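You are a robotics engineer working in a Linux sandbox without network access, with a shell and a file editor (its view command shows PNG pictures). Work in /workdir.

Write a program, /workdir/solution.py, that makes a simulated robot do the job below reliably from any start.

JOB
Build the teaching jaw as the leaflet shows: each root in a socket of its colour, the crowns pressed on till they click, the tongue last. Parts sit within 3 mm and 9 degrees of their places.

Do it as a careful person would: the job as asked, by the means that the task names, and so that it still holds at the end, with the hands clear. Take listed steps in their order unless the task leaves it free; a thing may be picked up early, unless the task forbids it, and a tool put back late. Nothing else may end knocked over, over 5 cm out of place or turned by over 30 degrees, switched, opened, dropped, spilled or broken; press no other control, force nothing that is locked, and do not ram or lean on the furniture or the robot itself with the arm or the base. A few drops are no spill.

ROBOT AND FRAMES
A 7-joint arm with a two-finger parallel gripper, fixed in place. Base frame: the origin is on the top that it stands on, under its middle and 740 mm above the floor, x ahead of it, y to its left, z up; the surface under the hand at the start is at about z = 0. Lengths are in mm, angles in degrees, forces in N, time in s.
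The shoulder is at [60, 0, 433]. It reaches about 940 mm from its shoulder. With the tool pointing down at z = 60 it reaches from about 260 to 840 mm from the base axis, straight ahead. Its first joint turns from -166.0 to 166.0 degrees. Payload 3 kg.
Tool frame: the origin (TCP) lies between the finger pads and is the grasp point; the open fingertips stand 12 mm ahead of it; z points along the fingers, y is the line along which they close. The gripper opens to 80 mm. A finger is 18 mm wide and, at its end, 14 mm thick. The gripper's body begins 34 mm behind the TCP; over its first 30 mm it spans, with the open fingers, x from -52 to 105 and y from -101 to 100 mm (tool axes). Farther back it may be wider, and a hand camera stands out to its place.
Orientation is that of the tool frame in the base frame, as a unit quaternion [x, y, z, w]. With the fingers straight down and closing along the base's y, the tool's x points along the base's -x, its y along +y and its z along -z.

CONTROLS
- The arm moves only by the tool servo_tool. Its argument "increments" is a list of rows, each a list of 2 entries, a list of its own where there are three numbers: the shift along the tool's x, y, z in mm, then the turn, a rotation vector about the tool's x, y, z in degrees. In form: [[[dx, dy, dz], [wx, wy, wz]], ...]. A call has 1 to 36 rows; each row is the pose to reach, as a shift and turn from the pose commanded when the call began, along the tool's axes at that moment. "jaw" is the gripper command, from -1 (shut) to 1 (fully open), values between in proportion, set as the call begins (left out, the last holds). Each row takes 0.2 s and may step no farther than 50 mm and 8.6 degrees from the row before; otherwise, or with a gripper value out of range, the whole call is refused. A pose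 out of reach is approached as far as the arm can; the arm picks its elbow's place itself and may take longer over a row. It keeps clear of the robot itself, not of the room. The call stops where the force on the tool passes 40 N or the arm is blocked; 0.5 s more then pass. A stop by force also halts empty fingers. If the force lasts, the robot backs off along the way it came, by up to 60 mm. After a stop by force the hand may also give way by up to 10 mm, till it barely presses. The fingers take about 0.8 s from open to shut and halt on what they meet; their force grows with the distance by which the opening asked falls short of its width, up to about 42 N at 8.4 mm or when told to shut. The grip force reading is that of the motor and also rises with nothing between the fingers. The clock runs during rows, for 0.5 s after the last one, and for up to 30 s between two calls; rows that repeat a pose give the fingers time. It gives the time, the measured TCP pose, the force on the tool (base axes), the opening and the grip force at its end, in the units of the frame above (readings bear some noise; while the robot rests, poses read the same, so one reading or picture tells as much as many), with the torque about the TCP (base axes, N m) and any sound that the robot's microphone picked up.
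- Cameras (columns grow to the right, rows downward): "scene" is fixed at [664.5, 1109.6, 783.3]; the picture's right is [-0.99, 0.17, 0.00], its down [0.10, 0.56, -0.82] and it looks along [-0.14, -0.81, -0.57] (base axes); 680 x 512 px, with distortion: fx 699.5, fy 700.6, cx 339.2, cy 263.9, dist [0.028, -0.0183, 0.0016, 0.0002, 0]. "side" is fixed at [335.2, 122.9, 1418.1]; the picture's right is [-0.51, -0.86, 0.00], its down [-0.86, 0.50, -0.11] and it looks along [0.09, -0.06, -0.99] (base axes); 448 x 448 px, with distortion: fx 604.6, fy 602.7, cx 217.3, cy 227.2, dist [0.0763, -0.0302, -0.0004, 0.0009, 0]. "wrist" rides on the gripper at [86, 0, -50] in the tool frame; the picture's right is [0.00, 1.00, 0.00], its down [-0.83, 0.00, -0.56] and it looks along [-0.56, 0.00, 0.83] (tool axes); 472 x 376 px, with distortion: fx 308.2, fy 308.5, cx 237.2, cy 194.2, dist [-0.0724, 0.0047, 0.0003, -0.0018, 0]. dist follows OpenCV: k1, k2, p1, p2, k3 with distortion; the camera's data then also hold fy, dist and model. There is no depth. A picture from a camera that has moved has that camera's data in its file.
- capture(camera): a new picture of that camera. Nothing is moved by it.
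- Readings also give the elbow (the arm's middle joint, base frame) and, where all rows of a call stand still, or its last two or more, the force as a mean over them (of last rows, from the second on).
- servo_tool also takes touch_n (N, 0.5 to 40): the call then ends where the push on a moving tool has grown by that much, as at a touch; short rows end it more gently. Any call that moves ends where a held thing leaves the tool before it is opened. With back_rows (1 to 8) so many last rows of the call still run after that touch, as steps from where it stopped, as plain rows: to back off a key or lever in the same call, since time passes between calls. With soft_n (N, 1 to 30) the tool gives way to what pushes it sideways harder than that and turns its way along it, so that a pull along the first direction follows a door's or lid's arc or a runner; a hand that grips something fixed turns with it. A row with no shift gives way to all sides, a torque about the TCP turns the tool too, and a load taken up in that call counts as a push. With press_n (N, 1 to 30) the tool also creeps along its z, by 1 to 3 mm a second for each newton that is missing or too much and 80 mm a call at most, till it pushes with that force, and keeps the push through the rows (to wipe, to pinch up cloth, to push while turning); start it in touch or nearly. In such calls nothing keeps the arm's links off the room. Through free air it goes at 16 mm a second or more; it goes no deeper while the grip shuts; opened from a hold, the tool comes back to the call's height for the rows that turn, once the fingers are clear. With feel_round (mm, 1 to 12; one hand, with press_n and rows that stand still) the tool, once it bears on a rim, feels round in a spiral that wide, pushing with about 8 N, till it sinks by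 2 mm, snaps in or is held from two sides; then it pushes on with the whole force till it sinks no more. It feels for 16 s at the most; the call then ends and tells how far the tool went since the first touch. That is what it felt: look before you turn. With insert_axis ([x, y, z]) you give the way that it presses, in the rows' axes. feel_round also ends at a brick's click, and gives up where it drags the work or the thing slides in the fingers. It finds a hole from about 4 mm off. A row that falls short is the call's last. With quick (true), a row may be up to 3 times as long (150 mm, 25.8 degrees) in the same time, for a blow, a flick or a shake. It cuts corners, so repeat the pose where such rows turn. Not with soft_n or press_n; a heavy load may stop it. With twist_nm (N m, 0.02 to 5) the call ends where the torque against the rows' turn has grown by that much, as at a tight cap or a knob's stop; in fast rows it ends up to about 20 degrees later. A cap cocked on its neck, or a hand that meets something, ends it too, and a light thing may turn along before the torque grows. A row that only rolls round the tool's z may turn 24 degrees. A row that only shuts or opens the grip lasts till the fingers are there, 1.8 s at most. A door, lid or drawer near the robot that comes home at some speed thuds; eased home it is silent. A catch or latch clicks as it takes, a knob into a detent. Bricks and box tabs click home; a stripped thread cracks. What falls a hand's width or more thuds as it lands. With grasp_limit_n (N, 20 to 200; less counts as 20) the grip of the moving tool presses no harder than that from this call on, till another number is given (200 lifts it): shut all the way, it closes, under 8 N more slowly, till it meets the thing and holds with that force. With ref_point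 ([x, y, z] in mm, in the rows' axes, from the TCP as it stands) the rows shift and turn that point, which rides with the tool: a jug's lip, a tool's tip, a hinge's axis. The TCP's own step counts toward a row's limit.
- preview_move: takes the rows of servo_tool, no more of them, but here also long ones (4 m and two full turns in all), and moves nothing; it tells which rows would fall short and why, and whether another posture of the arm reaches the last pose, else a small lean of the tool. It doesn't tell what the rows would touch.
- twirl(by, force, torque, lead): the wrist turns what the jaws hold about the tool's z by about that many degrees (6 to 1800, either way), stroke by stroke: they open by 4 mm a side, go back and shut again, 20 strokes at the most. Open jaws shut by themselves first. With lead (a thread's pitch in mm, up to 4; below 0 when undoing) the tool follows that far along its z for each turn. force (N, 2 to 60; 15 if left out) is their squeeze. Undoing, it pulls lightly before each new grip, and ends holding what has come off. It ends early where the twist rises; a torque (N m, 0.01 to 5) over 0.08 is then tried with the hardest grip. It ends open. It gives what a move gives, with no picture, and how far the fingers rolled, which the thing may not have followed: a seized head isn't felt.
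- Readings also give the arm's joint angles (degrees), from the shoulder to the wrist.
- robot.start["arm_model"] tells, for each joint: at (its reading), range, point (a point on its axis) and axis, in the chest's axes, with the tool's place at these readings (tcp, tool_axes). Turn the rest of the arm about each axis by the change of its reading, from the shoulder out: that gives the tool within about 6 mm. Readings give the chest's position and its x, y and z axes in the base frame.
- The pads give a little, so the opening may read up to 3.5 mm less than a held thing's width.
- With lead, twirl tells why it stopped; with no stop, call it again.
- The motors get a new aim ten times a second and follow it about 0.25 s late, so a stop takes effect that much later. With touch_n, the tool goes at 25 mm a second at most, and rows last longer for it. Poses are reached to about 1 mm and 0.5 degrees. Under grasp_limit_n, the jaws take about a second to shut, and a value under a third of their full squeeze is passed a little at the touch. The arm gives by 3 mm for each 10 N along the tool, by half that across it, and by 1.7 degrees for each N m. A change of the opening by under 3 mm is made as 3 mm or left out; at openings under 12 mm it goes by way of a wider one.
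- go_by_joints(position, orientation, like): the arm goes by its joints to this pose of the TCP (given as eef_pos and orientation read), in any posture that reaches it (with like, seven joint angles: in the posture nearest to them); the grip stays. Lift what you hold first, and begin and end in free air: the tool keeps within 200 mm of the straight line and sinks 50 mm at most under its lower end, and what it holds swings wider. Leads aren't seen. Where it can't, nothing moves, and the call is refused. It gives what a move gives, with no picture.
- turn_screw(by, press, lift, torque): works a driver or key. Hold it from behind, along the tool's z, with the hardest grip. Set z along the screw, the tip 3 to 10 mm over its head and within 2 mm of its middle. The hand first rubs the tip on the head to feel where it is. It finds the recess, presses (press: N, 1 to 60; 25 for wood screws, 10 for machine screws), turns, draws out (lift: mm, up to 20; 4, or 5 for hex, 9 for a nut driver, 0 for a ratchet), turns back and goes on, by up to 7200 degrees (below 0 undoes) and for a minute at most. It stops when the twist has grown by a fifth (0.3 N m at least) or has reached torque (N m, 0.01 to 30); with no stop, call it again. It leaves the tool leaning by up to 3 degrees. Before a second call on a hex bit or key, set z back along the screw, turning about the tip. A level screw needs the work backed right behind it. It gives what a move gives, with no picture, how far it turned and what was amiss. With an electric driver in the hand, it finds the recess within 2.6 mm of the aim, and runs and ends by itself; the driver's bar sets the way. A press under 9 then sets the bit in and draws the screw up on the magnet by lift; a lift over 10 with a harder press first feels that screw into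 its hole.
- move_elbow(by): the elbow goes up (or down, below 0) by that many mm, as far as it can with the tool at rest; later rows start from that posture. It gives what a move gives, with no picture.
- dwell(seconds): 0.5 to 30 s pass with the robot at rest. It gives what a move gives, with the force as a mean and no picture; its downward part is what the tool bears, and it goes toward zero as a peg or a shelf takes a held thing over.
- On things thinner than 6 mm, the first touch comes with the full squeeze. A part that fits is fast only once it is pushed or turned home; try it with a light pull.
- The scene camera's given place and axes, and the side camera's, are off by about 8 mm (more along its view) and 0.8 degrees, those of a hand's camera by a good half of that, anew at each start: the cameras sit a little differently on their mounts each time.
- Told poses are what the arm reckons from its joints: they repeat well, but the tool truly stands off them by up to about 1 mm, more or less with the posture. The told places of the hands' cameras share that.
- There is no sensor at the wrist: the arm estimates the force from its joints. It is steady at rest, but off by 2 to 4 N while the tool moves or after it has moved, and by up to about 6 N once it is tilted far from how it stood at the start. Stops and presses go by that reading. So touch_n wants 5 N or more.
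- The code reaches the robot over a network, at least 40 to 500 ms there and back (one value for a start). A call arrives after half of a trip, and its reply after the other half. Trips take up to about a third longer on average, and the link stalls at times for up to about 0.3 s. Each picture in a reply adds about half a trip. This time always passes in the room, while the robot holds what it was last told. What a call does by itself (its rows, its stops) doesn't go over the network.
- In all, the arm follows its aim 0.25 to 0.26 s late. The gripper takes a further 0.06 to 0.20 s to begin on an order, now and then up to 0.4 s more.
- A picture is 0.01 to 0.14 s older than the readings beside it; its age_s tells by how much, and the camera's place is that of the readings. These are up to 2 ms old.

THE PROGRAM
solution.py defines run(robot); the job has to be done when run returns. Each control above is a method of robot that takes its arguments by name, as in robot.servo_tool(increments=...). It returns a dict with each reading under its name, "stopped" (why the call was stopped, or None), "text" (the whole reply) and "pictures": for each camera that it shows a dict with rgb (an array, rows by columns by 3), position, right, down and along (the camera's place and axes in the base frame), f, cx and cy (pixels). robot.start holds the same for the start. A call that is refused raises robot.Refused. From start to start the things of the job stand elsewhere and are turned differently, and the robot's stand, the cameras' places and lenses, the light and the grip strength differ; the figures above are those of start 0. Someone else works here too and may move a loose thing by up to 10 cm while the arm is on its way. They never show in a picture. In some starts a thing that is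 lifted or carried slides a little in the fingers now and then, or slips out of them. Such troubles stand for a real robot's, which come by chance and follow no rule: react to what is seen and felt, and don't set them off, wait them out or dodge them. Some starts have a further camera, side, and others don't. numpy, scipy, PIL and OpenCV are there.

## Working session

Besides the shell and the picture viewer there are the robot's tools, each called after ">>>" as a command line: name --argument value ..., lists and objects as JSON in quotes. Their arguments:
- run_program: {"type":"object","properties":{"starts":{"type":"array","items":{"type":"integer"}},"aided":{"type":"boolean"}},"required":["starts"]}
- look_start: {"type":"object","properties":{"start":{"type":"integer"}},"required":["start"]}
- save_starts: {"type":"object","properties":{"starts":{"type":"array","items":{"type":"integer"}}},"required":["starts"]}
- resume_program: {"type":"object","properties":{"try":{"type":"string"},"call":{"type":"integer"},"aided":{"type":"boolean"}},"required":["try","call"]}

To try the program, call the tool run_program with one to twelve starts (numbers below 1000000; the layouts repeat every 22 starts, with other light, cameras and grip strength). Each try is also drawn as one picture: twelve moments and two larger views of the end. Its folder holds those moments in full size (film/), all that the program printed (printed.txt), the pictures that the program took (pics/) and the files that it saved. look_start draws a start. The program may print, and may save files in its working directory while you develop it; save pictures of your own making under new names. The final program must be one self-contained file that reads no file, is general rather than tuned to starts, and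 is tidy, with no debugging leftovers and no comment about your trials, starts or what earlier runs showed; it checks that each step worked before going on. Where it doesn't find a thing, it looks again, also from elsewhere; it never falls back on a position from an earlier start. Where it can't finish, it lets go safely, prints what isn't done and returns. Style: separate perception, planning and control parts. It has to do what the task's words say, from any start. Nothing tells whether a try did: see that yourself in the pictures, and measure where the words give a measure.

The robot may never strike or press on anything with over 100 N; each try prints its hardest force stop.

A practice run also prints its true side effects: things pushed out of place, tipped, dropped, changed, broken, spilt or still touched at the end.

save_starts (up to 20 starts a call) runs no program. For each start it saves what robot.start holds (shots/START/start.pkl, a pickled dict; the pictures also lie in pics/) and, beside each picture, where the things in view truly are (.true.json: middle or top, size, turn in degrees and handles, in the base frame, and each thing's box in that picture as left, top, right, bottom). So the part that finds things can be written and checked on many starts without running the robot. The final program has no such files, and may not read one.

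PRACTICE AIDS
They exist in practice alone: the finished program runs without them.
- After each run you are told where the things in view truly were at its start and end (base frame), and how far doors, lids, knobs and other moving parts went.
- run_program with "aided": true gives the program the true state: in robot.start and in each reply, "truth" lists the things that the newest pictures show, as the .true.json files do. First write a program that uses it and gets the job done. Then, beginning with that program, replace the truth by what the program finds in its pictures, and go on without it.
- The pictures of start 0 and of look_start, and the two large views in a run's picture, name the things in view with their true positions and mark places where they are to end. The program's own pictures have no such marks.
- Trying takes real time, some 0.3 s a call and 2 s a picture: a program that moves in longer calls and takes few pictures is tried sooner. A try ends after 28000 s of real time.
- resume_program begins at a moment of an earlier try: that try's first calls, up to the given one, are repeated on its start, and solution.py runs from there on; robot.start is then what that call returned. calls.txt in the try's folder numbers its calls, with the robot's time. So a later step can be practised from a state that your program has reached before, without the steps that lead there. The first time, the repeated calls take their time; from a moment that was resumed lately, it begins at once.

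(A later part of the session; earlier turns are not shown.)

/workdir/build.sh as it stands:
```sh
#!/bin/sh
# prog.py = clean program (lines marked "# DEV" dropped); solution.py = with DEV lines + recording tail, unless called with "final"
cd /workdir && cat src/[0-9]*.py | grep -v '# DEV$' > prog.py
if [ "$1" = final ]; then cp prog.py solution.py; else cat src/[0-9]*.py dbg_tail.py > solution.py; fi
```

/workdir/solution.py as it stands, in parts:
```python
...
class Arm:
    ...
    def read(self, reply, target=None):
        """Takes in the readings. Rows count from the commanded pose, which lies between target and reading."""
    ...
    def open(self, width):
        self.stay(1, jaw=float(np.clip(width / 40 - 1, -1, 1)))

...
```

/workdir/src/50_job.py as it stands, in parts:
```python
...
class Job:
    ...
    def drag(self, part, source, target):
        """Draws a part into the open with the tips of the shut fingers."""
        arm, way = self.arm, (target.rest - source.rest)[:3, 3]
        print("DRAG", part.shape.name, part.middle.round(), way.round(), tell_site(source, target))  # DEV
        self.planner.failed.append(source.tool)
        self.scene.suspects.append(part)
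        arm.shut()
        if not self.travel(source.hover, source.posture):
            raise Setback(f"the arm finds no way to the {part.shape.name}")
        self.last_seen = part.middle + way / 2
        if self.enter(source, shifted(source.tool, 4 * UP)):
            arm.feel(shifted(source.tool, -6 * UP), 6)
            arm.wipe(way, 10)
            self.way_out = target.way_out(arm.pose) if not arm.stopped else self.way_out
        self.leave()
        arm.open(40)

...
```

```bash
cd /workdir && grep -E "RESULT|DRAG|SETBACK|STOP" runs/017_start25/out.txt | cut -c1-200; grep -B1 -A2 press_n runs/017_start25/calls2.txt | sed 's/ q\[.*//; s/, .insert_axis.*} ->/ ->/' | cut -c1-260 | head -30
```

```text
[61 p30 t134] DRAG tongue [ 151. -201.   13.] [ 35. -61.   0.] lean30 askew9 roll0 w0.0+0 tcp[ 0.  2. 40.] tools 30->30 cost5.1 TABLE [ 186. -261.] tilt0
[80 p34 t198] RESULT tongue None asked [ 35. -61.] got [ 34. -60.  -0.] tilt 0->0
[88 p37 t221] DRAG tongue [ 185. -261.   13.] [ 18. -30.   0.] lean50 askew24 roll-0 w0.0+0 tcp[-1. -3. 40.] tools 50->50 cost6.9 TABLE [ 202. -291.] tilt0
[108 p41 t266] RESULT tongue 50 asked [ 18. -30.] got [ 0. -1. -0.] tilt 0->0
[116 p44 t291] DRAG gold crown [301. 145.   9.] [ 6. 34.  0.] lean10 askew43 roll0 w0.0+0 tcp[ 4. -4. 31.] tools 10->10 cost3.1 TABLE [307. 180.] tilt0
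[134 p48 t346] RESULT gold crown None asked [ 6. 34.] got [ 1. 11. -0.] tilt 0->0
[142 p51 t378] DRAG steel crown [689.  58.  10.] [12. 69.  0.] lean40 askew35 roll-0 w0.0+0 tcp[ 0.  1. 34.] tools 40->40 cost9.6 TABLE [701. 127.] tilt0
[165 p55 t435] RESULT steel crown 40 asked [12. 69.] got [11. 22.  0.] tilt 0->23
66 servo_tool [[5.0, 0.1, 8.7], [0.0, 0.0, -0.0]] {'touch_n': 12} -> t172.3 [150.2, -199.5, 38.5] F[1.0, -0.3, 1.4] gap0.0 gf33.4 stopped in row 9: the force on the tool changed by as much as was asked; th None
67 servo_tool [[0, 0, 0], [0, 0, 0]] {'press_n': 10 -> t173.7 [150.3, -199.5, 38.4] F[0.7, 0.6, 9.0] gap0.0 gf33.9 - None
68 servo_tool [[60.6, 0.0, -35.0], [0.0, 0.0, 0.0]] {'press_n': 10 -> t177.7 [184.5, -260.4, 38.3] F[0.3, 2.5, 8.5] gap0.0 gf33.0 - None
69 servo_tool [[-1.3, 0.0, -2.2], [0.0, 0.0, 0.0]] {} -> t178.9 [184.5, -259.7, 38.6] F[0.9, 1.6, 1.3] gap0.0 gf33.5 - None
70 servo_tool [[-15.0, 0.0, -26.0], [0.0, 0.0, 0.0]] {} -> t180.5 [183.9, -259.5, 68.4] F[0.2, -0.6, -1.1] gap0.0 gf33.1 - None
--
94 servo_tool [[-7.7, -0.1, 6.5], [0.0, 0.1, -0.0]] {'touch_n': 12} -> t243.9 [186.7, -266.4, 38.0] F[1.4, -1.3, 4.3] gap0.1 gf0.1 stopped in row 10: the force on the tool changed by as much as was asked; t None
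95 servo_tool [[0, 0, 0], [0, 0, 0]] {'press_n': 10 -> t245.3 [186.9, -267.1, 38.0] F[0.7, -1.5, 9.3] gap0.1 gf0.1 - None
96 servo_tool [[-21.8, 9.1, -25.8], [0.0, 0.0, 0.0]] {'press_n': 10 -> t247.8 [203.6, -295.0, 35.4] F[0.2, 2.1, 11.3] gap0.1 gf0.1 - None
97 servo_tool [[2.6, -0.0, -2.2], [0.0, 0.0, 0.0]] {} -> t249.0 [203.7, -296.0, 36.6] F[0.7, 0.1, 1.8] gap0.1 gf0.1 - None
98 servo_tool [[23.0, -0.0, -19.3], [0.0, 0.0, 0.0]] {} -> t250.6 [203.9, -296.4, 67.5] F[2.0, -1.2, 0.3] gap0.1 gf0.0 - None
--
121 servo_tool [[-1.8, 0.1, 9.8], [0.0, 0.0, 0.0]] {'touch_n': 12} -> t325.3 [295.5, 142.3, 32.3] F[-0.7, -0.1, 1.4] gap1.1 gf0.1 stopped in row 6: the force on the tool changed by as much as was asked; th None
122 servo_tool [[0, 0, 0], [0, 0, 0]] {'press_n': 10 -> t326.7 [295.5, 142.3, 32.2] F[-1.9, -0.9, 9.9] gap1.1 gf0.0 - None
123 servo_tool [[-22.2, 26.8, -3.9], [0.0, 0.0, 0.0]] {'press_n': 10 -> t328.7 [299.4, 166.0, 31.8] F[-1.0, -1.4, 2.2] gap0.0 gf0.0 stopped in row 7: the force on the tool passed its limit at 52 N (the readi None
124 servo_tool [[5.7, -0.2, -32.5], [0.0, 0.0, 0.0]] {} -> t330.3 [300.2, 165.8, 64.5] F[-1.2, -0.4, -0.8] gap0.0 gf0.1 - None
125 servo_tool [[24.9, -18.6, -54.6], [-0.2, 0.1, -0.2]] {} -> t332.1 [295.4, 142.1, 123.0] F[-1.4, -0.6, -0.5] gap0.0 gf0.0 - None
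--
147 servo_tool [[-6.6, 0.1, 7.7], [0.0, -0.1, 0.0]] {'touch_n': 12} -> t402.0 [689.0, 59.2, 36.1] F[-1.1, 0.0, 3.4] gap0.0 gf32.6 stopped in row 7: the force on the tool changed by as much as was asked; th None
148 servo_tool [[0, 0, 0], [0, 0, 0]] {'press_n': 10 -> t403.4 [689.1, 59.0, 35.8] F[-2.9, -0.7, 9.3] gap0.0 gf32.9 - None
149 servo_tool [[-41.3, -45.0, -34.2], [0.0, 0.0, 0.0]] {'press_n': 10 -> t407.4 [701.5, 128.3, 15.7] F[-2.2, -1.4, 3.8] gap0.0 gf33.8 - None
150 servo_tool [[0.7, -0.0, -0.9], [0.0, 0.0, 0.0]] {} -> t408.6 [701.4, 128.3, 15.7] F[-1.5, -0.9, 2.2] gap0.0 gf32.8 - None
151 servo_tool [[19.2, -0.1, -23.1], [0.0, 0.0, 0.0]] {} -> t410.1 [701.2, 127.9, 46.6] F[-0.7, 0.7, -0.9] gap0.0 gf33.1 - None
```

```bash
cd /workdir && sed -i 's/arm.wipe(way, 10)/arm.wipe(way, 8)/' src/50_job.py && ./build.sh && python3 -c "import ast;ast.parse(open('solution.py').read())" && rm -rf bak/src_018 && cp -r src bak/src_018
```

```text
(no output)
```

>>> run_program --starts '[28,32,35,27,31,34,37,38,39,40,41,42]' --aided true

```text
start 28: the program ran to its end; ended at 1254 s after 670 calls; force stops 0; side effects: none; picture: runs/018_start28/film.png
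truly, at the start (base frame, mm): teaching jaw middle [494.0, 66.0, 22.0], turned -135.0 degrees; model incisor middle [287.0, -211.0, 25.0], turned 166.0 degrees; model incisor middle [311.0, -167.0, 25.0], turned -16.0 degrees; model canine middle [451.0, 344.0, 27.0], turned -83.0 degrees; model premolar middle [756.0, 328.0, 25.0], turned -124.0 degrees; model premolar middle [370.0, 169.0, 25.0], turned -64.0 degrees; model molar stump middle [706.0, 359.0, 20.0], turned 131.0 degrees; model molar middle [365.0, -148.0, 28.0], turned -45.0 degrees; model wisdom tooth middle [536.0, 331.0, 23.0], turned -166.0 degrees; model incisor middle [215.0, -234.0, 25.0], turned 89.0 degrees; model incisor middle [272.0, 125.0, 25.0], turned -95.0 degrees; model canine middle [325.0, 203.0, 27.0], turned -111.0 degrees; model premolar middle [355.0, 259.0, 25.0], turned -154.0 degrees; model premolar stump middle [364.0, -15.0, 20.0], turned -143.0 degrees; model molar middle [769.0, 241.0, 24.0], turned 115.0 degrees; model implant middle [688.0, 197.0, 24.0], turned 135.0 degrees
truly, at the end (base frame, mm): teaching jaw middle [494.0, 66.0, 22.0], turned -135.0 degrees; model incisor middle [424.0, 122.0, 43.0], turned -128.0 degrees; model incisor middle [454.0, 145.0, 43.0], turned -159.0 degrees; model canine middle [410.0, 85.0, 45.0], turned -92.0 degrees; model premolar middle [414.0, 63.0, 43.0], turned 104.0 degrees; model premolar middle [497.0, 147.0, 43.0], turned -15.0 degrees; model molar stump middle [544.0, 127.0, 38.0], turned 152.0 degrees; model molar middle [574.0, 109.0, 42.0], turned -33.0 degrees; model wisdom tooth middle [600.0, 91.0, 41.0], turned 145.0 degrees; model incisor middle [437.0, 135.0, 43.0], turned -142.0 degrees; model incisor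 middle [415.0, 105.0, 43.0], turned -110.0 degrees; model canine middle [474.0, 149.0, 45.0], turned -178.0 degrees; model premolar middle [519.0, 139.0, 43.0], turned 157.0 degrees; model premolar stump middle [421.0, 41.0, 38.0], turned -66.0 degrees; model molar middle [434.0, 15.0, 42.0], turned 119.0 degrees; model implant middle [452.0, -14.0, 38.0], turned 123.0 degrees
cpu 293 filled 20 [('SETBACK', 0), ('JAM', 0), ('NOT HOME', 0), ('THUMB', 0), ('survey', 1)]

start 32: the program ran to its end; ended at 1517 s after 776 calls; force stops 0; side effects: none; picture: runs/018_start32/film.png
truly, at the start (base frame, mm): teaching jaw middle [479.0, 70.0, 22.0], turned -136.0 degrees; model incisor middle [469.0, -144.0, 25.0], turned 51.0 degrees; model incisor middle [318.0, -18.0, 29.0], turned -49.0 degrees; model canine middle [500.0, 405.0, 27.0], turned -101.0 degrees; model premolar middle [709.0, 319.0, 25.0], turned -155.0 degrees; model premolar middle [284.0, 22.0, 29.0], turned 131.0 degrees; model molar stump middle [276.0, 136.0, 20.0], turned -104.0 degrees; model molar middle [345.0, -132.0, 28.0], turned -49.0 degrees; model wisdom tooth middle [464.0, 329.0, 23.0], turned 16.0 degrees; model incisor middle [426.0, -254.0, 25.0], turned -61.0 degrees; model incisor middle [304.0, -333.0, 25.0], turned -63.0 degrees; model canine middle [373.0, -293.0, 27.0], turned 77.0 degrees; model premolar middle [807.0, 376.0, 25.0], turned 77.0 degrees; model premolar stump middle [427.0, 270.0, 20.0], turned -73.0 degrees; model molar middle [765.0, 284.0, 24.0], turned 42.0 degrees; model implant middle [643.0, 343.0, 20.0], turned 143.0 degrees
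truly, at the end (base frame, mm): teaching jaw middle [479.0, 70.0, 22.0], turned -136.0 degrees; model incisor middle [410.0, 128.0, 43.0], turned -129.0 degrees; model incisor middle [400.0, 112.0, 43.0], turned -112.0 degrees; model canine middle [396.0, 91.0, 45.0], turned -93.0 degrees; model premolar middle [505.0, 143.0, 43.0], turned 156.0 degrees; model premolar middle [483.0, 151.0, 43.0], turned 165.0 degrees; model molar stump middle [530.0, 130.0, 38.0], turned 151.0 degrees; model molar middle [559.0, 112.0, 42.0], turned -34.0 degrees; model wisdom tooth middle [585.0, 93.0, 41.0], turned -36.0 degrees; model incisor middle [424.0, 142.0, 43.0], turned -144.0 degrees; model incisor middle [440.0, 151.0, 43.0], turned -160.0 degrees; model canine middle [461.0, 154.0, 45.0], turned 179.0 degrees; model premolar middle [398.0, 69.0, 43.0], turned -77.0 degrees; model premolar stump middle [405.0, 47.0, 38.0], turned -68.0 degrees; model molar middle [417.0, 21.0, 42.0], turned 117.0 degrees; model implant middle [434.0, -9.0, 38.0], turned 122.0 degrees
cpu 378 filled 20 [('SETBACK', 1), ('JAM', 6), ('NOT HOME', 0), ('THUMB', 0), ('survey', 1)]

start 35: the program ran to its end; ended at 1702 s after 742 calls; force stops 0; side effects: none; picture: runs/018_start35/film.png
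truly, at the start (base frame, mm): teaching jaw middle [460.0, 253.0, 22.0], turned -132.0 degrees; model incisor middle [249.0, 276.0, 25.0], turned -93.0 degrees; model incisor middle [294.0, 140.0, 29.0], turned -45.0 degrees; model canine middle [729.0, 498.0, 27.0], turned -48.0 degrees; model premolar middle [763.0, 352.0, 25.0], turned 35.0 degrees; model premolar middle [388.0, -59.0, 25.0], turned -176.0 degrees; model molar stump middle [255.0, 344.0, 20.0], turned 99.0 degrees; model molar middle [267.0, -105.0, 24.0], turned -34.0 degrees; model wisdom tooth middle [832.0, 357.0, 23.0], turned -124.0 degrees; model incisor middle [368.0, 65.0, 29.0], turned 56.0 degrees; model incisor middle [293.0, 65.0, 29.0], turned 135.0 degrees; model canine middle [204.0, 253.0, 27.0], turned 168.0 degrees; model premolar middle [750.0, 303.0, 25.0], turned -147.0 degrees; model premolar stump middle [392.0, 12.0, 20.0], turned 121.0 degrees; model molar middle [376.0, 455.0, 24.0], turned 159.0 degrees; model implant middle [654.0, 284.0, 20.0], turned -145.0 degrees
truly, at the end (base frame, mm): teaching jaw middle [460.0, 253.0, 22.0], turned -132.0 degrees; model incisor middle [379.0, 288.0, 43.0], turned -107.0 degrees; model incisor middle [416.0, 330.0, 43.0], turned -155.0 degrees; model canine middle [376.0, 268.0, 45.0], turned -88.0 degrees; model premolar middle [380.0, 245.0, 43.0], turned 107.0 degrees; model premolar middle [481.0, 327.0, 43.0], turned 161.0 degrees; model molar stump middle [507.0, 316.0, 38.0], turned -25.0 degrees; model molar middle [537.0, 300.0, 42.0], turned -29.0 degrees; model wisdom tooth middle [565.0, 284.0, 41.0], turned -32.0 degrees; model incisor middle [400.0, 319.0, 43.0], turned -141.0 degrees; model incisor middle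 [387.0, 305.0, 43.0], turned -122.0 degrees; model canine middle [436.0, 335.0, 45.0], turned -175.0 degrees; model premolar middle [459.0, 334.0, 43.0], turned -10.0 degrees; model premolar stump middle [389.0, 224.0, 38.0], turned -64.0 degrees; model molar middle [403.0, 199.0, 42.0], turned 122.0 degrees; model implant middle [422.0, 171.0, 38.0], turned 126.0 degrees
cpu 407 filled 20 [('SETBACK', 0), ('JAM', 0), ('NOT HOME', 0), ('THUMB', 0), ('survey', 2)]

start 27: the program ran to its end; ended at 1244 s after 646 calls; force stops 0; side effects: none; picture: runs/018_start27/film.png
truly, at the start (base frame, mm): teaching jaw middle [483.0, 66.0, 22.0], turned -136.0 degrees; model incisor middle [329.0, 228.0, 25.0], turned -114.0 degrees; model incisor middle [445.0, -85.0, 16.0], turned 111.0 degrees; model canine middle [579.0, 375.0, 27.0], turned 102.0 degrees; model premolar middle [462.0, 428.0, 25.0], turned 166.0 degrees; model premolar middle [307.0, 169.0, 25.0], turned -164.0 degrees; model molar stump middle [811.0, 389.0, 20.0], turned -153.0 degrees; model molar middle [283.0, -180.0, 24.0], turned -150.0 degrees; model wisdom tooth middle [621.0, 444.0, 23.0], turned 170.0 degrees; model incisor middle [322.0, -245.0, 25.0], turned -95.0 degrees; model incisor middle [273.0, 146.0, 25.0], turned -39.0 degrees; model canine middle [439.0, 259.0, 27.0], turned -111.0 degrees; model premolar middle [400.0, 295.0, 25.0], turned 158.0 degrees; model premolar stump middle [414.0, -196.0, 20.0], turned 98.0 degrees; model molar middle [731.0, 324.0, 24.0], turned -5.0 degrees; model implant middle [849.0, 164.0, 20.0], turned -10.0 degrees
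truly, at the end (base frame, mm): teaching jaw middle [483.0, 66.0, 22.0], turned -136.0 degrees; model incisor middle [427.0, 137.0, 43.0], turned -144.0 degrees; model incisor middle [403.0, 107.0, 43.0], turned -111.0 degrees; model canine middle [464.0, 150.0, 45.0], turned -179.0 degrees; model premolar middle [402.0, 65.0, 43.0], turned 104.0 degrees; model premolar middle [486.0, 147.0, 43.0], turned 165.0 degrees; model molar stump middle [534.0, 127.0, 38.0], turned -30.0 degrees; model molar middle [421.0, 17.0, 42.0], turned -62.0 degrees; model wisdom tooth middle [456.0, -40.0, 41.0], turned 124.0 degrees; model incisor middle [413.0, 124.0, 43.0], turned -129.0 degrees; model incisor middle [444.0, 146.0, 43.0], turned -160.0 degrees; model canine middle [399.0, 87.0, 45.0], turned -92.0 degrees; model premolar middle [508.0, 139.0, 43.0], turned 158.0 degrees; model premolar stump middle [409.0, 43.0, 38.0], turned 112.0 degrees; model molar middle [563.0, 108.0, 42.0], turned -34.0 degrees; model implant middle [439.0, -13.0, 38.0], turned -58.0 degrees
cpu 299 filled 20 [('SETBACK', 0), ('JAM', 0), ('NOT HOME', 0), ('THUMB', 0), ('survey', 1)]

start 31: the program ran to its end; ended at 3302 s after 1610 calls; force stops 2, the hardest at 40 N; side effects: none; picture: runs/018_start31/film.png
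truly, at the start (base frame, mm): teaching jaw middle [480.0, 72.0, 22.0], turned -135.0 degrees; model incisor middle [255.0, -38.0, 29.0], turned -135.0 degrees; model incisor middle [411.0, -68.0, 25.0], turned -111.0 degrees; model canine middle [298.0, 112.0, 27.0], turned -160.0 degrees; model premolar middle [868.0, 47.0, 25.0], turned 38.0 degrees; model premolar middle [293.0, 0.0, 29.0], turned 135.0 degrees; model molar stump middle [789.0, 367.0, 20.0], turned 169.0 degrees; model molar middle [449.0, -136.0, 24.0], turned 55.0 degrees; model wisdom tooth middle [604.0, 437.0, 23.0], turned 92.0 degrees; model incisor middle [411.0, -165.0, 25.0], turned -20.0 degrees; model incisor middle [191.0, -234.0, 25.0], turned -10.0 degrees; model canine middle [378.0, -243.0, 27.0], turned 10.0 degrees; model premolar middle [374.0, 176.0, 25.0], turned 37.0 degrees; model premolar stump middle [282.0, 200.0, 20.0], turned -130.0 degrees; model molar middle [786.0, 173.0, 24.0], turned 152.0 degrees; model implant middle [718.0, 360.0, 20.0], turned 7.0 degrees
truly, at the end (base frame, mm): teaching jaw middle [477.0, 69.0, 22.0], turned -134.0 degrees; model incisor middle [435.0, 147.0, 43.0], turned -158.0 degrees; model incisor middle [397.0, 107.0, 43.0], turned -109.0 degrees; model canine middle [455.0, 152.0, 45.0], turned -178.0 degrees; model premolar middle [396.0, 64.0, 43.0], turned -74.0 degrees; model premolar middle [478.0, 149.0, 43.0], turned 167.0 degrees; model molar stump middle [526.0, 130.0, 38.0], turned 153.0 degrees; model molar middle [556.0, 114.0, 42.0], turned 148.0 degrees; model wisdom tooth middle [583.0, 97.0, 41.0], turned 146.0 degrees; model incisor middle [406.0, 124.0, 43.0], turned -126.0 degrees; model incisor middle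 [419.0, 137.0, 43.0], turned -141.0 degrees; model canine middle [393.0, 86.0, 45.0], turned -90.0 degrees; model premolar middle [500.0, 143.0, 43.0], turned -22.0 degrees; model premolar stump middle [404.0, 42.0, 38.0], turned 114.0 degrees; model molar middle [417.0, 17.0, 42.0], turned 120.0 degrees; model implant middle [436.0, -12.0, 38.0], turned -56.0 degrees
^^^^^^^^^^^^^^^^^^^^^^^^^
  File "solution.py", line 2254, in g
    if o['clock'] > 3300 and not _STATE.get('aborted'): _STATE['aborted'] = 1; raise KeyError('DEV ABORT')
                                                                               ^^^^^^^^^^^^^^^^^^^^^^^^^^^
KeyError: 'DEV ABORT'

cpu 1316 filled 15 [('SETBACK', 14), ('JAM', 0), ('NOT HOME', 2), ('THUMB', 0), ('survey', 5)]

start 34: the program ran to its end; ended at 1695 s after 849 calls; force stops 0; side effects: none; picture: runs/018_start34/film.png
truly, at the start (base frame, mm): teaching jaw middle [485.0, 60.0, 22.0], turned -135.0 degrees; model incisor middle [325.0, 233.0, 25.0], turned -13.0 degrees; model incisor middle [276.0, 19.0, 27.0], turned 146.0 degrees; model canine middle [821.0, 208.0, 27.0], turned 96.0 degrees; model premolar middle [784.0, 171.0, 25.0], turned 167.0 degrees; model premolar middle [451.0, -265.0, 25.0], turned -52.0 degrees; model molar stump middle [686.0, 449.0, 20.0], turned 39.0 degrees; model molar middle [349.0, -120.0, 28.0], turned -43.0 degrees; model wisdom tooth middle [530.0, 437.0, 23.0], turned -17.0 degrees; model incisor middle [381.0, -178.0, 25.0], turned 169.0 degrees; model incisor middle [282.0, -106.0, 25.0], turned -36.0 degrees; model canine middle [238.0, -209.0, 27.0], turned 170.0 degrees; model premolar middle [396.0, 278.0, 25.0], turned 51.0 degrees;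 model premolar stump middle [348.0, -45.0, 24.0], turned -133.0 degrees; model molar middle [678.0, 107.0, 24.0], turned -66.0 degrees; model implant middle [719.0, 252.0, 20.0], turned 134.0 degrees
truly, at the end (base frame, mm): teaching jaw middle [485.0, 60.0, 22.0], turned -135.0 degrees; model incisor middle [415.0, 117.0, 43.0], turned -128.0 degrees; model incisor middle [405.0, 100.0, 43.0], turned -109.0 degrees; model canine middle [401.0, 80.0, 45.0], turned -93.0 degrees; model premolar middle [487.0, 141.0, 43.0], turned 166.0 degrees; model premolar middle [404.0, 57.0, 43.0], turned 104.0 degrees; model molar stump middle [535.0, 121.0, 38.0], turned -28.0 degrees; model molar middle [424.0, 9.0, 42.0], turned -62.0 degrees; model wisdom tooth middle [460.0, -47.0, 41.0], turned -54.0 degrees; model incisor middle [428.0, 130.0, 43.0], turned -142.0 degrees; model incisor middle [445.0, 139.0, 43.0], turned -159.0 degrees; model canine middle [465.0, 143.0, 45.0], turned -178.0 degrees; model premolar middle [509.0, 133.0, 43.0], turned -23.0 degrees; model premolar stump middle [412.0, 35.0, 38.0], turned 112.0 degrees; model molar middle [564.0, 103.0, 42.0], turned -33.0 degrees; model implant middle [442.0, -20.0, 38.0], turned 123.0 degrees
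cpu 501 filled 20 [('SETBACK', 1), ('JAM', 0), ('NOT HOME', 0), ('THUMB', 0), ('survey', 1)]

start 37: the program ran to its end; ended at 1462 s after 676 calls; force stops 0; side effects: none; picture: runs/018_start37/film.png
truly, at the start (base frame, mm): teaching jaw middle [486.0, 60.0, 22.0], turned -136.0 degrees; model incisor middle [211.0, 14.0, 29.0], turned -133.0 degrees; model incisor middle [375.0, -125.0, 25.0], turned -170.0 degrees; model canine middle [601.0, 157.0, 27.0], turned -19.0 degrees; model premolar middle [817.0, 128.0, 25.0], turned -19.0 degrees; model premolar middle [395.0, 194.0, 25.0], turned -88.0 degrees; model molar stump middle [635.0, 359.0, 20.0], turned -88.0 degrees; model molar middle [367.0, -279.0, 24.0], turned -135.0 degrees; model wisdom tooth middle [805.0, 382.0, 23.0], turned 135.0 degrees; model incisor middle [287.0, 222.0, 25.0], turned -60.0 degrees; model incisor middle [301.0, 132.0, 25.0], turned -172.0 degrees; model canine middle [362.0, -54.0, 31.0], turned -133.0 degrees; model premolar middle [488.0, 302.0, 25.0], turned 83.0 degrees; model premolar stump middle [431.0, -145.0, 20.0], turned 20.0 degrees; model molar middle [702.0, 462.0, 24.0], turned -6.0 degrees; model implant middle [665.0, 297.0, 20.0], turned 84.0 degrees
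truly, at the end (base frame, mm): teaching jaw middle [486.0, 60.0, 22.0], turned -136.0 degrees; model incisor middle [431.0, 131.0, 43.0], turned -144.0 degrees; model incisor middle [417.0, 118.0, 43.0], turned -128.0 degrees; model canine middle [468.0, 144.0, 45.0], turned -180.0 degrees; model premolar middle [405.0, 59.0, 43.0], turned -77.0 degrees; model premolar middle [512.0, 132.0, 43.0], turned -24.0 degrees; model molar stump middle [538.0, 119.0, 38.0], turned 150.0 degrees; model molar middle [567.0, 101.0, 42.0], turned -34.0 degrees; model wisdom tooth middle [458.0, -46.0, 41.0], turned -56.0 degrees; model incisor middle [407.0, 102.0, 43.0], turned -112.0 degrees; model incisor middle [448.0, 140.0, 43.0], turned -161.0 degrees; model canine middle [403.0, 82.0, 45.0], turned -93.0 degrees; model premolar middle [490.0, 141.0, 43.0], turned -15.0 degrees; model molar middle [424.0, 11.0, 42.0], turned -63.0 degrees; model implant middle [441.0, -19.0, 38.0], turned 121.0 degrees; model wisdom tooth middle [593.0, 82.0, 41.0], turned 144.0 degrees
cpu 309 filled 20 [('SETBACK', 0), ('JAM', 0), ('NOT HOME', 0), ('THUMB', 0), ('survey', 1)]

start 38: the program ran to its end; ended at 1457 s after 732 calls; force stops 1, the hardest at 40 N; side effects: none; picture: runs/018_start38/film.png
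truly, at the start (base frame, mm): teaching jaw middle [289.0, 290.0, 22.0], turned -90.0 degrees; model incisor middle [418.0, 131.0, 25.0], turned -18.0 degrees; model incisor middle [233.0, 139.0, 25.0], turned -99.0 degrees; model canine middle [95.0, 434.0, 27.0], turned -63.0 degrees; model premolar middle [478.0, 676.0, 25.0], turned -144.0 degrees; model premolar middle [474.0, 61.0, 25.0], turned -32.0 degrees; model molar stump middle [415.0, 561.0, 20.0], turned -94.0 degrees; model molar middle [363.0, 53.0, 28.0], turned 0.0 degrees; model wisdom tooth middle [272.0, 656.0, 23.0], turned -39.0 degrees; model incisor middle [62.0, 292.0, 25.0], turned -120.0 degrees; model incisor middle [141.0, 273.0, 25.0], turned -87.0 degrees; model canine middle [363.0, 107.0, 31.0], turned -90.0 degrees; model premolar middle [245.0, 515.0, 29.0], turned -2.0 degrees; model premolar stump middle [426.0, 34.0, 20.0], turned -57.0 degrees; model molar middle [411.0, 489.0, 24.0], turned 9.0 degrees; model implant middle [140.0, 686.0, 20.0], turned 134.0 degrees
truly, at the end (base frame, mm): teaching jaw middle [289.0, 290.0, 22.0], turned -90.0 degrees; model incisor middle [199.0, 280.0, 43.0], turned -82.0 degrees; model incisor middle [204.0, 318.0, 43.0], turned -116.0 degrees; model canine middle [216.0, 335.0, 45.0], turned -134.0 degrees; model premolar middle [234.0, 231.0, 43.0], turned 148.0 degrees; model premolar middle [234.0, 349.0, 43.0], turned -150.0 degrees; model molar stump middle [282.0, 369.0, 38.0], turned -164.0 degrees; model molar middle [315.0, 377.0, 42.0], turned 12.0 degrees; model wisdom tooth middle [347.0, 383.0, 41.0], turned 10.0 degrees; model incisor middle [200.0, 299.0, 43.0], turned -98.0 degrees; model incisor middle [205.0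, 262.0, 43.0], turned -66.0 degrees; model canine middle [216.0, 245.0, 45.0], turned -46.0 degrees; model premolar middle [255.0, 359.0, 43.0], turned 22.0 degrees; model premolar stump middle [254.0, 221.0, 38.0], turned -23.0 degrees; model molar middle [282.0, 211.0, 42.0], turned -16.0 degrees; model implant middle [315.0, 203.0, 38.0], turned 168.0 degrees
cpu 551 filled 20 [('SETBACK', 1), ('JAM', 0), ('NOT HOME', 0), ('THUMB', 0), ('survey', 1)]

start 39: the program ran to its end; ended at 1335 s after 696 calls; force stops 0; side effects: none; picture: runs/018_start39/film.png
truly, at the start (base frame, mm): teaching jaw middle [490.0, 76.0, 22.0], turned -139.0 degrees; model incisor middle [329.0, 201.0, 25.0], turned -151.0 degrees; model incisor middle [426.0, -85.0, 25.0], turned 174.0 degrees; model canine middle [855.0, 304.0, 27.0], turned -62.0 degrees; model premolar middle [830.0, 83.0, 25.0], turned 44.0 degrees; model premolar middle [293.0, 0.0, 29.0], turned 135.0 degrees; model molar stump middle [757.0, 164.0, 20.0], turned 49.0 degrees; model molar middle [441.0, -136.0, 24.0], turned -130.0 degrees; model wisdom tooth middle [433.0, 275.0, 23.0], turned 118.0 degrees; model incisor middle [383.0, -212.0, 25.0], turned -84.0 degrees; model incisor middle [400.0, 204.0, 25.0], turned 14.0 degrees; model canine middle [282.0, 166.0, 27.0], turned -178.0 degrees; model premolar middle [485.0, 331.0, 25.0], turned 87.0 degrees; model premolar stump middle [366.0, -73.0, 24.0], turned -135.0 degrees; model molar middle [731.0, 259.0, 24.0], turned 150.0 degrees; model implant middle [776.0, 116.0, 20.0], turned 17.0 degrees
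truly, at the end (base frame, mm): teaching jaw middle [490.0, 76.0, 22.0], turned -139.0 degrees; model incisor middle [439.0, 150.0, 43.0], turned -147.0 degrees; model incisor middle [425.0, 138.0, 43.0], turned -132.0 degrees; model canine middle [408.0, 102.0, 45.0], turned -97.0 degrees; model premolar middle [409.0, 80.0, 43.0], turned -80.0 degrees; model premolar middle [520.0, 147.0, 43.0], turned -28.0 degrees; model molar stump middle [545.0, 133.0, 38.0], turned 147.0 degrees; model molar middle [425.0, 31.0, 42.0], turned -66.0 degrees; model wisdom tooth middle [457.0, -28.0, 41.0], turned 121.0 degrees; model incisor middle [414.0, 122.0, 43.0], turned -117.0 degrees; model incisor middle [456.0, 159.0, 43.0], turned -164.0 degrees; model canine middle [477.0, 161.0, 45.0], turned 177.0 degrees; model premolar middle [499.0, 157.0, 43.0], turned -19.0 degrees; model molar middle [573.0, 113.0, 42.0], turned 142.0 degrees; model implant middle [441.0, 0.0, 38.0], turned -62.0 degrees; model wisdom tooth middle [598.0, 93.0, 41.0], turned 140.0 degrees
cpu 369 filled 20 [('SETBACK', 1), ('JAM', 0), ('NOT HOME', 0), ('THUMB', 0), ('survey', 1)]

start 40: the program ran to its end; ended at 1315 s after 737 calls; force stops 0; side effects: none; picture: runs/018_start40/film.png
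truly, at the start (base frame, mm): teaching jaw middle [452.0, 184.0, 22.0], turned -131.0 degrees; model incisor middle [199.0, 75.0, 29.0], turned -129.0 degrees; model incisor middle [302.0, -139.0, 25.0], turned 60.0 degrees; model canine middle [472.0, 423.0, 27.0], turned -125.0 degrees; model premolar middle [752.0, 247.0, 25.0], turned -76.0 degrees; model premolar middle [289.0, 307.0, 25.0], turned 112.0 degrees; model molar stump middle [570.0, 478.0, 20.0], turned 167.0 degrees; model molar middle [320.0, -23.0, 28.0], turned -39.0 degrees; model wisdom tooth middle [681.0, 358.0, 23.0], turned 177.0 degrees; model incisor middle [448.0, -47.0, 25.0], turned 120.0 degrees; model incisor middle [334.0, -111.0, 25.0], turned -141.0 degrees; model canine middle [405.0, -62.0, 27.0], turned -38.0 degrees; model premolar middle [406.0, 406.0, 25.0], turned -158.0 degrees; model premolar stump middle [351.0, 318.0, 20.0], turned 33.0 degrees; model molar middle [673.0, 429.0, 24.0], turned 74.0 degrees; model implant middle [398.0, 473.0, 20.0], turned 114.0 degrees
truly, at the end (base frame, mm): teaching jaw middle [452.0, 184.0, 22.0], turned -131.0 degrees; model incisor middle [379.0, 235.0, 43.0], turned -124.0 degrees; model incisor middle [391.0, 249.0, 43.0], turned -138.0 degrees; model canine middle [426.0, 266.0, 45.0], turned -175.0 degrees; model premolar middle [372.0, 175.0, 43.0], turned -72.0 degrees; model premolar middle [471.0, 259.0, 43.0], turned 161.0 degrees; model molar stump middle [498.0, 248.0, 38.0], turned 156.0 degrees; model molar middle [529.0, 233.0, 42.0], turned -28.0 degrees; model wisdom tooth middle [435.0, 76.0, 41.0], turned 130.0 degrees; model incisor middle [406.0, 260.0, 43.0], turned -155.0 degrees; model incisor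 middle [370.0, 218.0, 43.0], turned -106.0 degrees; model canine middle [368.0, 198.0, 45.0], turned -87.0 degrees; model premolar middle [449.0, 265.0, 43.0], turned 170.0 degrees; model premolar stump middle [381.0, 154.0, 38.0], turned -63.0 degrees; model molar middle [396.0, 129.0, 42.0], turned 122.0 degrees; model implant middle [415.0, 101.0, 38.0], turned 127.0 degrees
cpu 302 filled 20 [('SETBACK', 2), ('JAM', 0), ('NOT HOME', 0), ('THUMB', 0), ('survey', 1)]

start 41: the program ran to its end; ended at 1420 s after 710 calls; force stops 0; side effects: none; picture: runs/018_start41/film.png
truly, at the start (base frame, mm): teaching jaw middle [474.0, 122.0, 22.0], turned -135.0 degrees; model incisor middle [341.0, -216.0, 25.0], turned -51.0 degrees; model incisor middle [371.0, 276.0, 25.0], turned -42.0 degrees; model canine middle [526.0, 419.0, 27.0], turned -139.0 degrees; model premolar middle [740.0, 232.0, 25.0], turned -20.0 degrees; model premolar middle [235.0, 212.0, 25.0], turned -64.0 degrees; model molar stump middle [810.0, 262.0, 20.0], turned -179.0 degrees; model molar middle [365.0, -78.0, 28.0], turned -45.0 degrees; model wisdom tooth middle [411.0, 390.0, 23.0], turned 133.0 degrees; model incisor middle [308.0, -106.0, 25.0], turned -32.0 degrees; model incisor middle [315.0, 233.0, 25.0], turned -35.0 degrees; model canine middle [419.0, -168.0, 27.0], turned 20.0 degrees; model premolar middle [666.0, 402.0, 25.0], turned -125.0 degrees; model premolar stump middle [186.0, -146.0, 20.0], turned -145.0 degrees; model molar middle [861.0, 140.0, 24.0], turned 32.0 degrees; model implant middle [425.0, 314.0, 20.0], turned 58.0 degrees
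truly, at the end (base frame, mm): teaching jaw middle [474.0, 122.0, 22.0], turned -135.0 degrees; model incisor middle [434.0, 201.0, 43.0], turned -161.0 degrees; model incisor middle [394.0, 162.0, 43.0], turned -110.0 degrees; model canine middle [454.0, 205.0, 45.0], turned -178.0 degrees; model premolar middle [477.0, 203.0, 43.0], turned -14.0 degrees; model premolar middle [499.0, 196.0, 43.0], turned 157.0 degrees; model molar stump middle [524.0, 183.0, 38.0], turned 152.0 degrees; model molar middle [554.0, 165.0, 42.0], turned -33.0 degrees; model wisdom tooth middle [581.0, 147.0, 41.0], turned 145.0 degrees; model incisor middle [417.0, 192.0, 43.0], turned -142.0 degrees; model incisor middle [404.0, 178.0, 43.0], turned -128.0 degrees; model canine middle [391.0, 141.0, 45.0], turned -91.0 degrees; model premolar middle [393.0, 119.0, 43.0], turned -76.0 degrees; model premolar stump middle [401.0, 97.0, 38.0], turned 113.0 degrees; model molar middle [414.0, 71.0, 42.0], turned -61.0 degrees; model implant middle [432.0, 42.0, 38.0], turned -57.0 degrees
cpu 357 filled 20 [('SETBACK', 0), ('JAM', 0), ('NOT HOME', 0), ('THUMB', 0), ('survey', 1)]

start 42: the program ran to its end; ended at 2107 s after 1068 calls; force stops 2, the hardest at 101 N; side effects: none; picture: runs/018_start42/film.png
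truly, at the start (base frame, mm): teaching jaw middle [418.0, 153.0, 22.0], turned -133.0 degrees; model incisor middle [345.0, -160.0, 25.0], turned 143.0 degrees; model incisor middle [223.0, 199.0, 25.0], turned -65.0 degrees; model canine middle [518.0, 293.0, 32.0], turned -117.0 degrees; model premolar middle [671.0, 325.0, 25.0], turned -152.0 degrees; model premolar middle [172.0, 206.0, 25.0], turned 140.0 degrees; model molar stump middle [362.0, 358.0, 20.0], turned -104.0 degrees; model molar middle [294.0, -78.0, 28.0], turned -45.0 degrees; model wisdom tooth middle [804.0, 386.0, 23.0], turned 38.0 degrees; model incisor middle [269.0, 90.0, 25.0], turned -141.0 degrees; model incisor middle [392.0, -31.0, 25.0], turned 139.0 degrees; model canine middle [321.0, 45.0, 8.0], turned -41.0 degrees; model premolar middle [633.0, 377.0, 25.0], turned 7.0 degrees; model premolar stump middle [291.0, 308.0, 20.0], turned -151.0 degrees; model molar middle [744.0, 230.0, 24.0], turned 148.0 degrees; model implant middle [410.0, 391.0, 20.0], turned -107.0 degrees
truly, at the end (base frame, mm): teaching jaw middle [419.0, 155.0, 22.0], turned -132.0 degrees; model incisor middle [375.0, 232.0, 43.0], turned -157.0 degrees; model incisor middle [338.0, 190.0, 43.0], turned -108.0 degrees; model canine middle [395.0, 237.0, 45.0], turned -176.0 degrees; model premolar middle [338.0, 148.0, 43.0], turned 107.0 degrees; model premolar middle [440.0, 229.0, 43.0], turned 160.0 degrees; model molar stump middle [466.0, 218.0, 38.0], turned -25.0 degrees; model molar middle [497.0, 202.0, 42.0], turned -30.0 degrees; model wisdom tooth middle [524.0, 186.0, 41.0], turned 148.0 degrees; model incisor middle [359.0, 222.0, 43.0], turned -141.0 degrees; model incisor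 middle [346.0, 207.0, 43.0], turned -124.0 degrees; model canine middle [335.0, 170.0, 45.0], turned -88.0 degrees; model premolar middle [417.0, 236.0, 43.0], turned -11.0 degrees; model premolar stump middle [347.0, 127.0, 38.0], turned 116.0 degrees; model molar middle [361.0, 101.0, 42.0], turned 122.0 degrees; model implant middle [380.0, 73.0, 38.0], turned 127.0 degrees
cpu 893 filled 20 [('SETBACK', 6), ('JAM', 0), ('NOT HOME', 0), ('THUMB', 0), ('survey', 3)]
```

```bash
cd /workdir; grep -n "passed its limit" runs/018_start42/calls2.txt runs/018_start38/calls2.txt runs/018_start31/calls2.txt | cut -c1-330; grep -vE "unmoved|hold |jaw 0|seating|hover|grip|short" runs/018_start42/out.txt | cut -c1-200 | head -90
```

```text
runs/018_start42/calls2.txt:358:496 servo_tool [[48.6, 19.8, 73.8], [0.0, -0.1, -0.0]] {'touch_n': 12} -> t982.0 [255.2, -64.6, 30.8] F[0.7, -0.4, -1.7] gap28.9 gf0.0 stopped in row 20: the force on the tool passed its limit at 40 N (the read None q[-65.3, 40.4, 22.0, 160.1, -2.6, 14.8, -175.9]
runs/018_start42/calls2.txt:360:498 servo_tool [[0, 0, 0], [0, 0, 0]] {'jaw': -1, 'grasp_limit_n': 36} -> t984.0 [255.4, -67.0, 32.7] F[-1.4, -3.8, 8.9] gap9.9 gf0.0 stopped in row 1: the force on the tool passed its limit at 101 N (the read None q[-65.9, 40.0, 22.3, 159.9, -2.6, 15.7, -176.2]
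runs/018_start38/calls2.txt:361:497 servo_tool [[0.1, -0.3, 70.0], [0.0, -0.0, 0.1]] {'touch_n': 12} -> t1036.9 [314.9, 203.1, 72.2] F[0.3, 0.3, 0.2] gap11.9 gf31.8 stopped in row 14: the force on the tool passed its limit at 40 N (the read None q[38.9, 28.4, -0.8, 161.5, -2.1, -9.9, -127.9]
runs/018_start31/calls2.txt:400:582 servo_tool [[0, 0, 0], [0, 0, 0]] {'jaw': -1, 'grasp_limit_n': 36} -> t1150.6 [633.8, 150.1, 30.4] F[1.4, -1.2, 4.6] gap20.0 gf0.9 stopped in row 1: the force on the tool passed its limit at 40 N (the readi None q[-0.3, 60.7, 8.2, 87.4, 26.5, 60.1, -174.8]
runs/018_start31/calls2.txt:482:718 servo_tool [[-9.2, 12.9, 80.6], [-0.0, -0.1, 0.0]] {'touch_n': 12} -> t1452.9 [496.2, 204.8, 49.2] F[1.5, 0.0, 1.4] gap22.0 gf0.0 stopped in row 17: the force on the tool passed its limit at 40 N (the read None q[29.6, 40.7, -2.4, 138.3, 5.8, -9.5, -116.0]
[54 p27 t82] survey [('molar', 1)] ['leaflet', 'tray', 'tray', 'glove box', 'jar'] 0.37
[62 p30 t124] incisor [223.4 199.6  24.9] yaw -62 tilt 0 lean30 askew0 roll0 w16.9+9 tcp[-0.  0. 41.] tools 30->30 cost3.1 seat3 z18
[84 p36 t168] incisor [268.6  90.4  24.8] yaw -140 tilt 0 lean30 askew0 roll0 w17.1+9 tcp[ 0.  0. 41.] tools 30->30 cost2.6 seat1 z18
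[109 p42 t213] incisor [391.4 -30.8  24.9] yaw 140 tilt 0 lean0 askew0 roll0 w17.1+9 tcp[ 0.  0. 38.] tools 0->0 cost2.4 seat2 z18
[135 p48 t260] incisor [ 344.6 -159.3   24.9] yaw 145 tilt 0 lean0 askew0 roll0 w17.1+9 tcp[ 0. -0. 38.] tools 0->0 cost1.3 seat0 z18
[159 p54 t301] canine [321.4  44.8   8.6] yaw -24 tilt 83 lean80 askew15 roll-10 w21.8+5.5 tcp[ 7. -2. 30.] tools 3->10 cost14.0 TABLE [ 425. -257.] tilt90
[171 p56 t349]    replanned lean80 askew8 roll-8 w21.1+5.5 tcp[ 8. -2. 30.] tools 10->10 cost0.5 TABLE [ 426. -254.] tilt90
[187 p60 t371] canine [ 402.7 -252.6    7.9] yaw 22 tilt 83 lean65 askew3 roll0 w21.1+9 tcp[ 7. -0. 38.] tools 18->65 cost6.8 TABLE [ 425. -300.] tilt0
[213 p65 t423] canine [ 424.5 -301.1   26.2] yaw -58 tilt 0 lean0 askew0 roll0 w21.0+9 tcp[ 0.  0. 38.] tools 0->0 cost1.6 seat1 z18
[237 p71 t463] canine [517.9 293.7  30.2] yaw -117 tilt 0 lean0 askew0 roll0 w21.0+9 tcp[ 0.  0. 38.] tools 0->0 cost2.1 seat0 z18
[261 p77 t507] premolar [172.  206.2  24. ] yaw 140 tilt 0 lean25 askew0 roll0 w21.1+9 tcp[ -0. -11.  42.] tools 25->25 cost5.1 seat0 z18
[285 p83 t554] premolar [633.3 377.4  24. ] yaw 6 tilt 0 lean0 askew0 roll0 w24.1+9 tcp[ 0.  0. 39.] tools 0->0 cost1.1 seat1 z18
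[308 p89 t597] premolar [671.1 325.2  24. ] yaw 31 tilt 0 lean0 askew0 roll0 w24.1+9 tcp[ 0. -0. 39.] tools 0->0 cost1.7 seat2 z18
[335 p96 t646]    search [258.  -4.   8.] [2]
[343 p99 t673] molar [294.1 -77.8  27.2] yaw 136 tilt 0 lean25 askew0 roll0 w29.6+9 tcp[ 0.  0. 42.] tools 25->25 cost3.0 seat0 z18
[372 p108 t726]    find jaw True [0.1 0. ] 0.39
[380 p111 t742] molar [743.7 230.6  23.3] yaw -32 tilt 0 lean0 askew0 roll0 w29.6+9 tcp[ 0. -0. 39.] tools 0->0 cost1.5 seat1 z18
[407 p117 t784] wisdom tooth [747.5 422.9  22.1] yaw -50 tilt 0 lean20 askew0 roll0 w27.7+9 tcp[-0.  0. 42.] tools 20->20 cost2.8 seat1 z18
[437 p123 t837] wisdom tooth [803.8 386.4  22.1] yaw -141 tilt 0 lean30 askew0 roll0 w25.9+9 tcp[ 0.  0. 42.] tools 30->30 cost3.9 seat0 z18
[461 p129 t880] implant [410.3 391.   19.3] yaw 73 tilt 0 lean0 askew0 roll0 w12.5+9 tcp[ 0. -0. 41.] tools 0->0 cost1.7 seat0 z18
[472 p130 t906] SETBACK the implant slipped out of the fingers
[482 p134 t922]    about [426. 337.   0.] 4 [1, 1, 1]
[491 p137 t946] implant [252.1 -52.7   9.6] yaw 22 tilt 69 lean36 askew0 roll20 w23.9+5.5 tcp[ 6. 11. 39.] tools 34->36 cost15.5 TABLE [ 325. -225.] tilt0
[498 p138 t984] SETBACK the fingers didn't close on the implant
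[564 p168 t1075] survey [] ['leaflet', 'tray', 'tray', 'glove box', 'jar'] 0.40
[564 p168 t1075]    about [252. -53.  10.] 4 [1, 1, 1]
[570 p171 t1112] SETBACK there is no way to take the implant
[577 p174 t1155] premolar stump [291.3 308.5  19.3] yaw -152 tilt 0 lean0 askew0 roll0 w13.8+9 tcp[ 0.  0. 41.] tools 0->0 cost1.6 seat0 z18
[601 p180 t1193] molar stump [362.2 357.9  19.3] yaw -104 tilt 0 lean0 askew0 roll0 w17.9+9 tcp[ 0.  0. 41.] tools 0->0 cost1.4 seat0 z18
[624 p186 t1231] SETBACK there is no way to take the implant
[633 p190 t1277]    search [554. 294.   8.] [1]
[642 p194 t1293]    search [264.   6.   8.] [1]
[650 p197 t1315] implant [403.2  19.8  14.6] yaw -94 tilt 101 lean90 askew0 roll-20 w24.8+5.5 tcp[11. -1. 28.] tools 11->0 cost14.7 TABLE [ 356. -200.] tilt90
[656 p198 t1355] SETBACK the fingers didn't close on the implant
[669 p202 t1371]    about [403.  20.  15.] 4 [1]
[677 p205 t1399] SETBACK the implant isn't where it was
[686 p209 t1412]    about [320. 100.  17.] 4 [1]
[694 p213 t1432]    search [311.  34.  20.] [1]
[702 p217 t1448]    search [419. 151.  20.] [1]
[710 p221 t1464]    search [193. 142.  20.] [1]
[718 p225 t1482]    search [302. 260.  20.] [1]
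[729 p229 t1504]    search [429. -75.  20.] [1]
[738 p233 t1519]    search [203. -84.  20.] [1]
[748 p237 t1540]    search [537.  43.  20.] [1]
[756 p241 t1560]    search [85. 24. 20.] [1]
[764 p245 t1573]    search [528. 269.  20.] [1]
[772 p249 t1594]    search [ 76. 250.  20.] [1]
[835 p279 t1686] survey [('implant', 1)] ['leaflet', 'tray', 'tray', 'glove box', 'jar'] 0.40
[835 p279 t1686]    search [410. 377.  20.] [1]
[843 p282 t1727] implant [445.4 466.8  10.7] yaw 64 tilt 72 lean45 askew0 roll0 w12.5+9 tcp[ 0.  0. 44.] tools 27->45 cost4.8 seat0 z18
[873 p291 t1773]    find jaw True [0.2 0. ] 0.41
[880 p294 t1791] white crown [726.7 342.9   9.1] yaw -107 tilt 0 lean0 askew0 roll0 w29.5+9 tcp[ 0.  0. 14.] tools 0->0 cost1.9 seat0 z45
[909 p300 t1839] steel crown [789.3 311.9  10. ] yaw 70 tilt 0 lean20 askew0 roll0 w20.7+9 tcp[-0.  0. 18.] tools 20->20 cost3.1 TABLE [475. 500.] tilt0
[932 p305 t1879] steel crown [474.4 500.   10. ] yaw 122 tilt 0 lean0 askew0 roll0 w23.6+9 tcp[ 0. -0. 14.] tools 0->0 cost1.8 seat0 z45
[964 p311 t1926] gold crown [644.1 478.8   9. ] yaw 146 tilt 0 lean0 askew0 roll0 w28.5+9 tcp[ 0. -0. 14.] tools 0->0 cost1.6 seat0 z45
[1000 p320 t1978]    find jaw True [0.1 0.1] 0.41
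[1006 p323 t1994] tongue [ 206.4 -106.9   12.6] yaw 28 tilt 0 lean45 askew0 roll0 w50.5+9 tcp[-0.  0. 18.] tools 45->45 cost5.4 TABLE [ 175. -325.] tilt0
[1032 p328 t2042] tongue [ 176.1 -321.8   12.6] yaw 0 tilt 0 lean0 askew0 roll0 w50.5+9 tcp[-0.  0. 15.] tools 0->0 cost2.1 seat0 z30
[1067 p337 t2099]    find jaw True [0. 0.] 0.41
```

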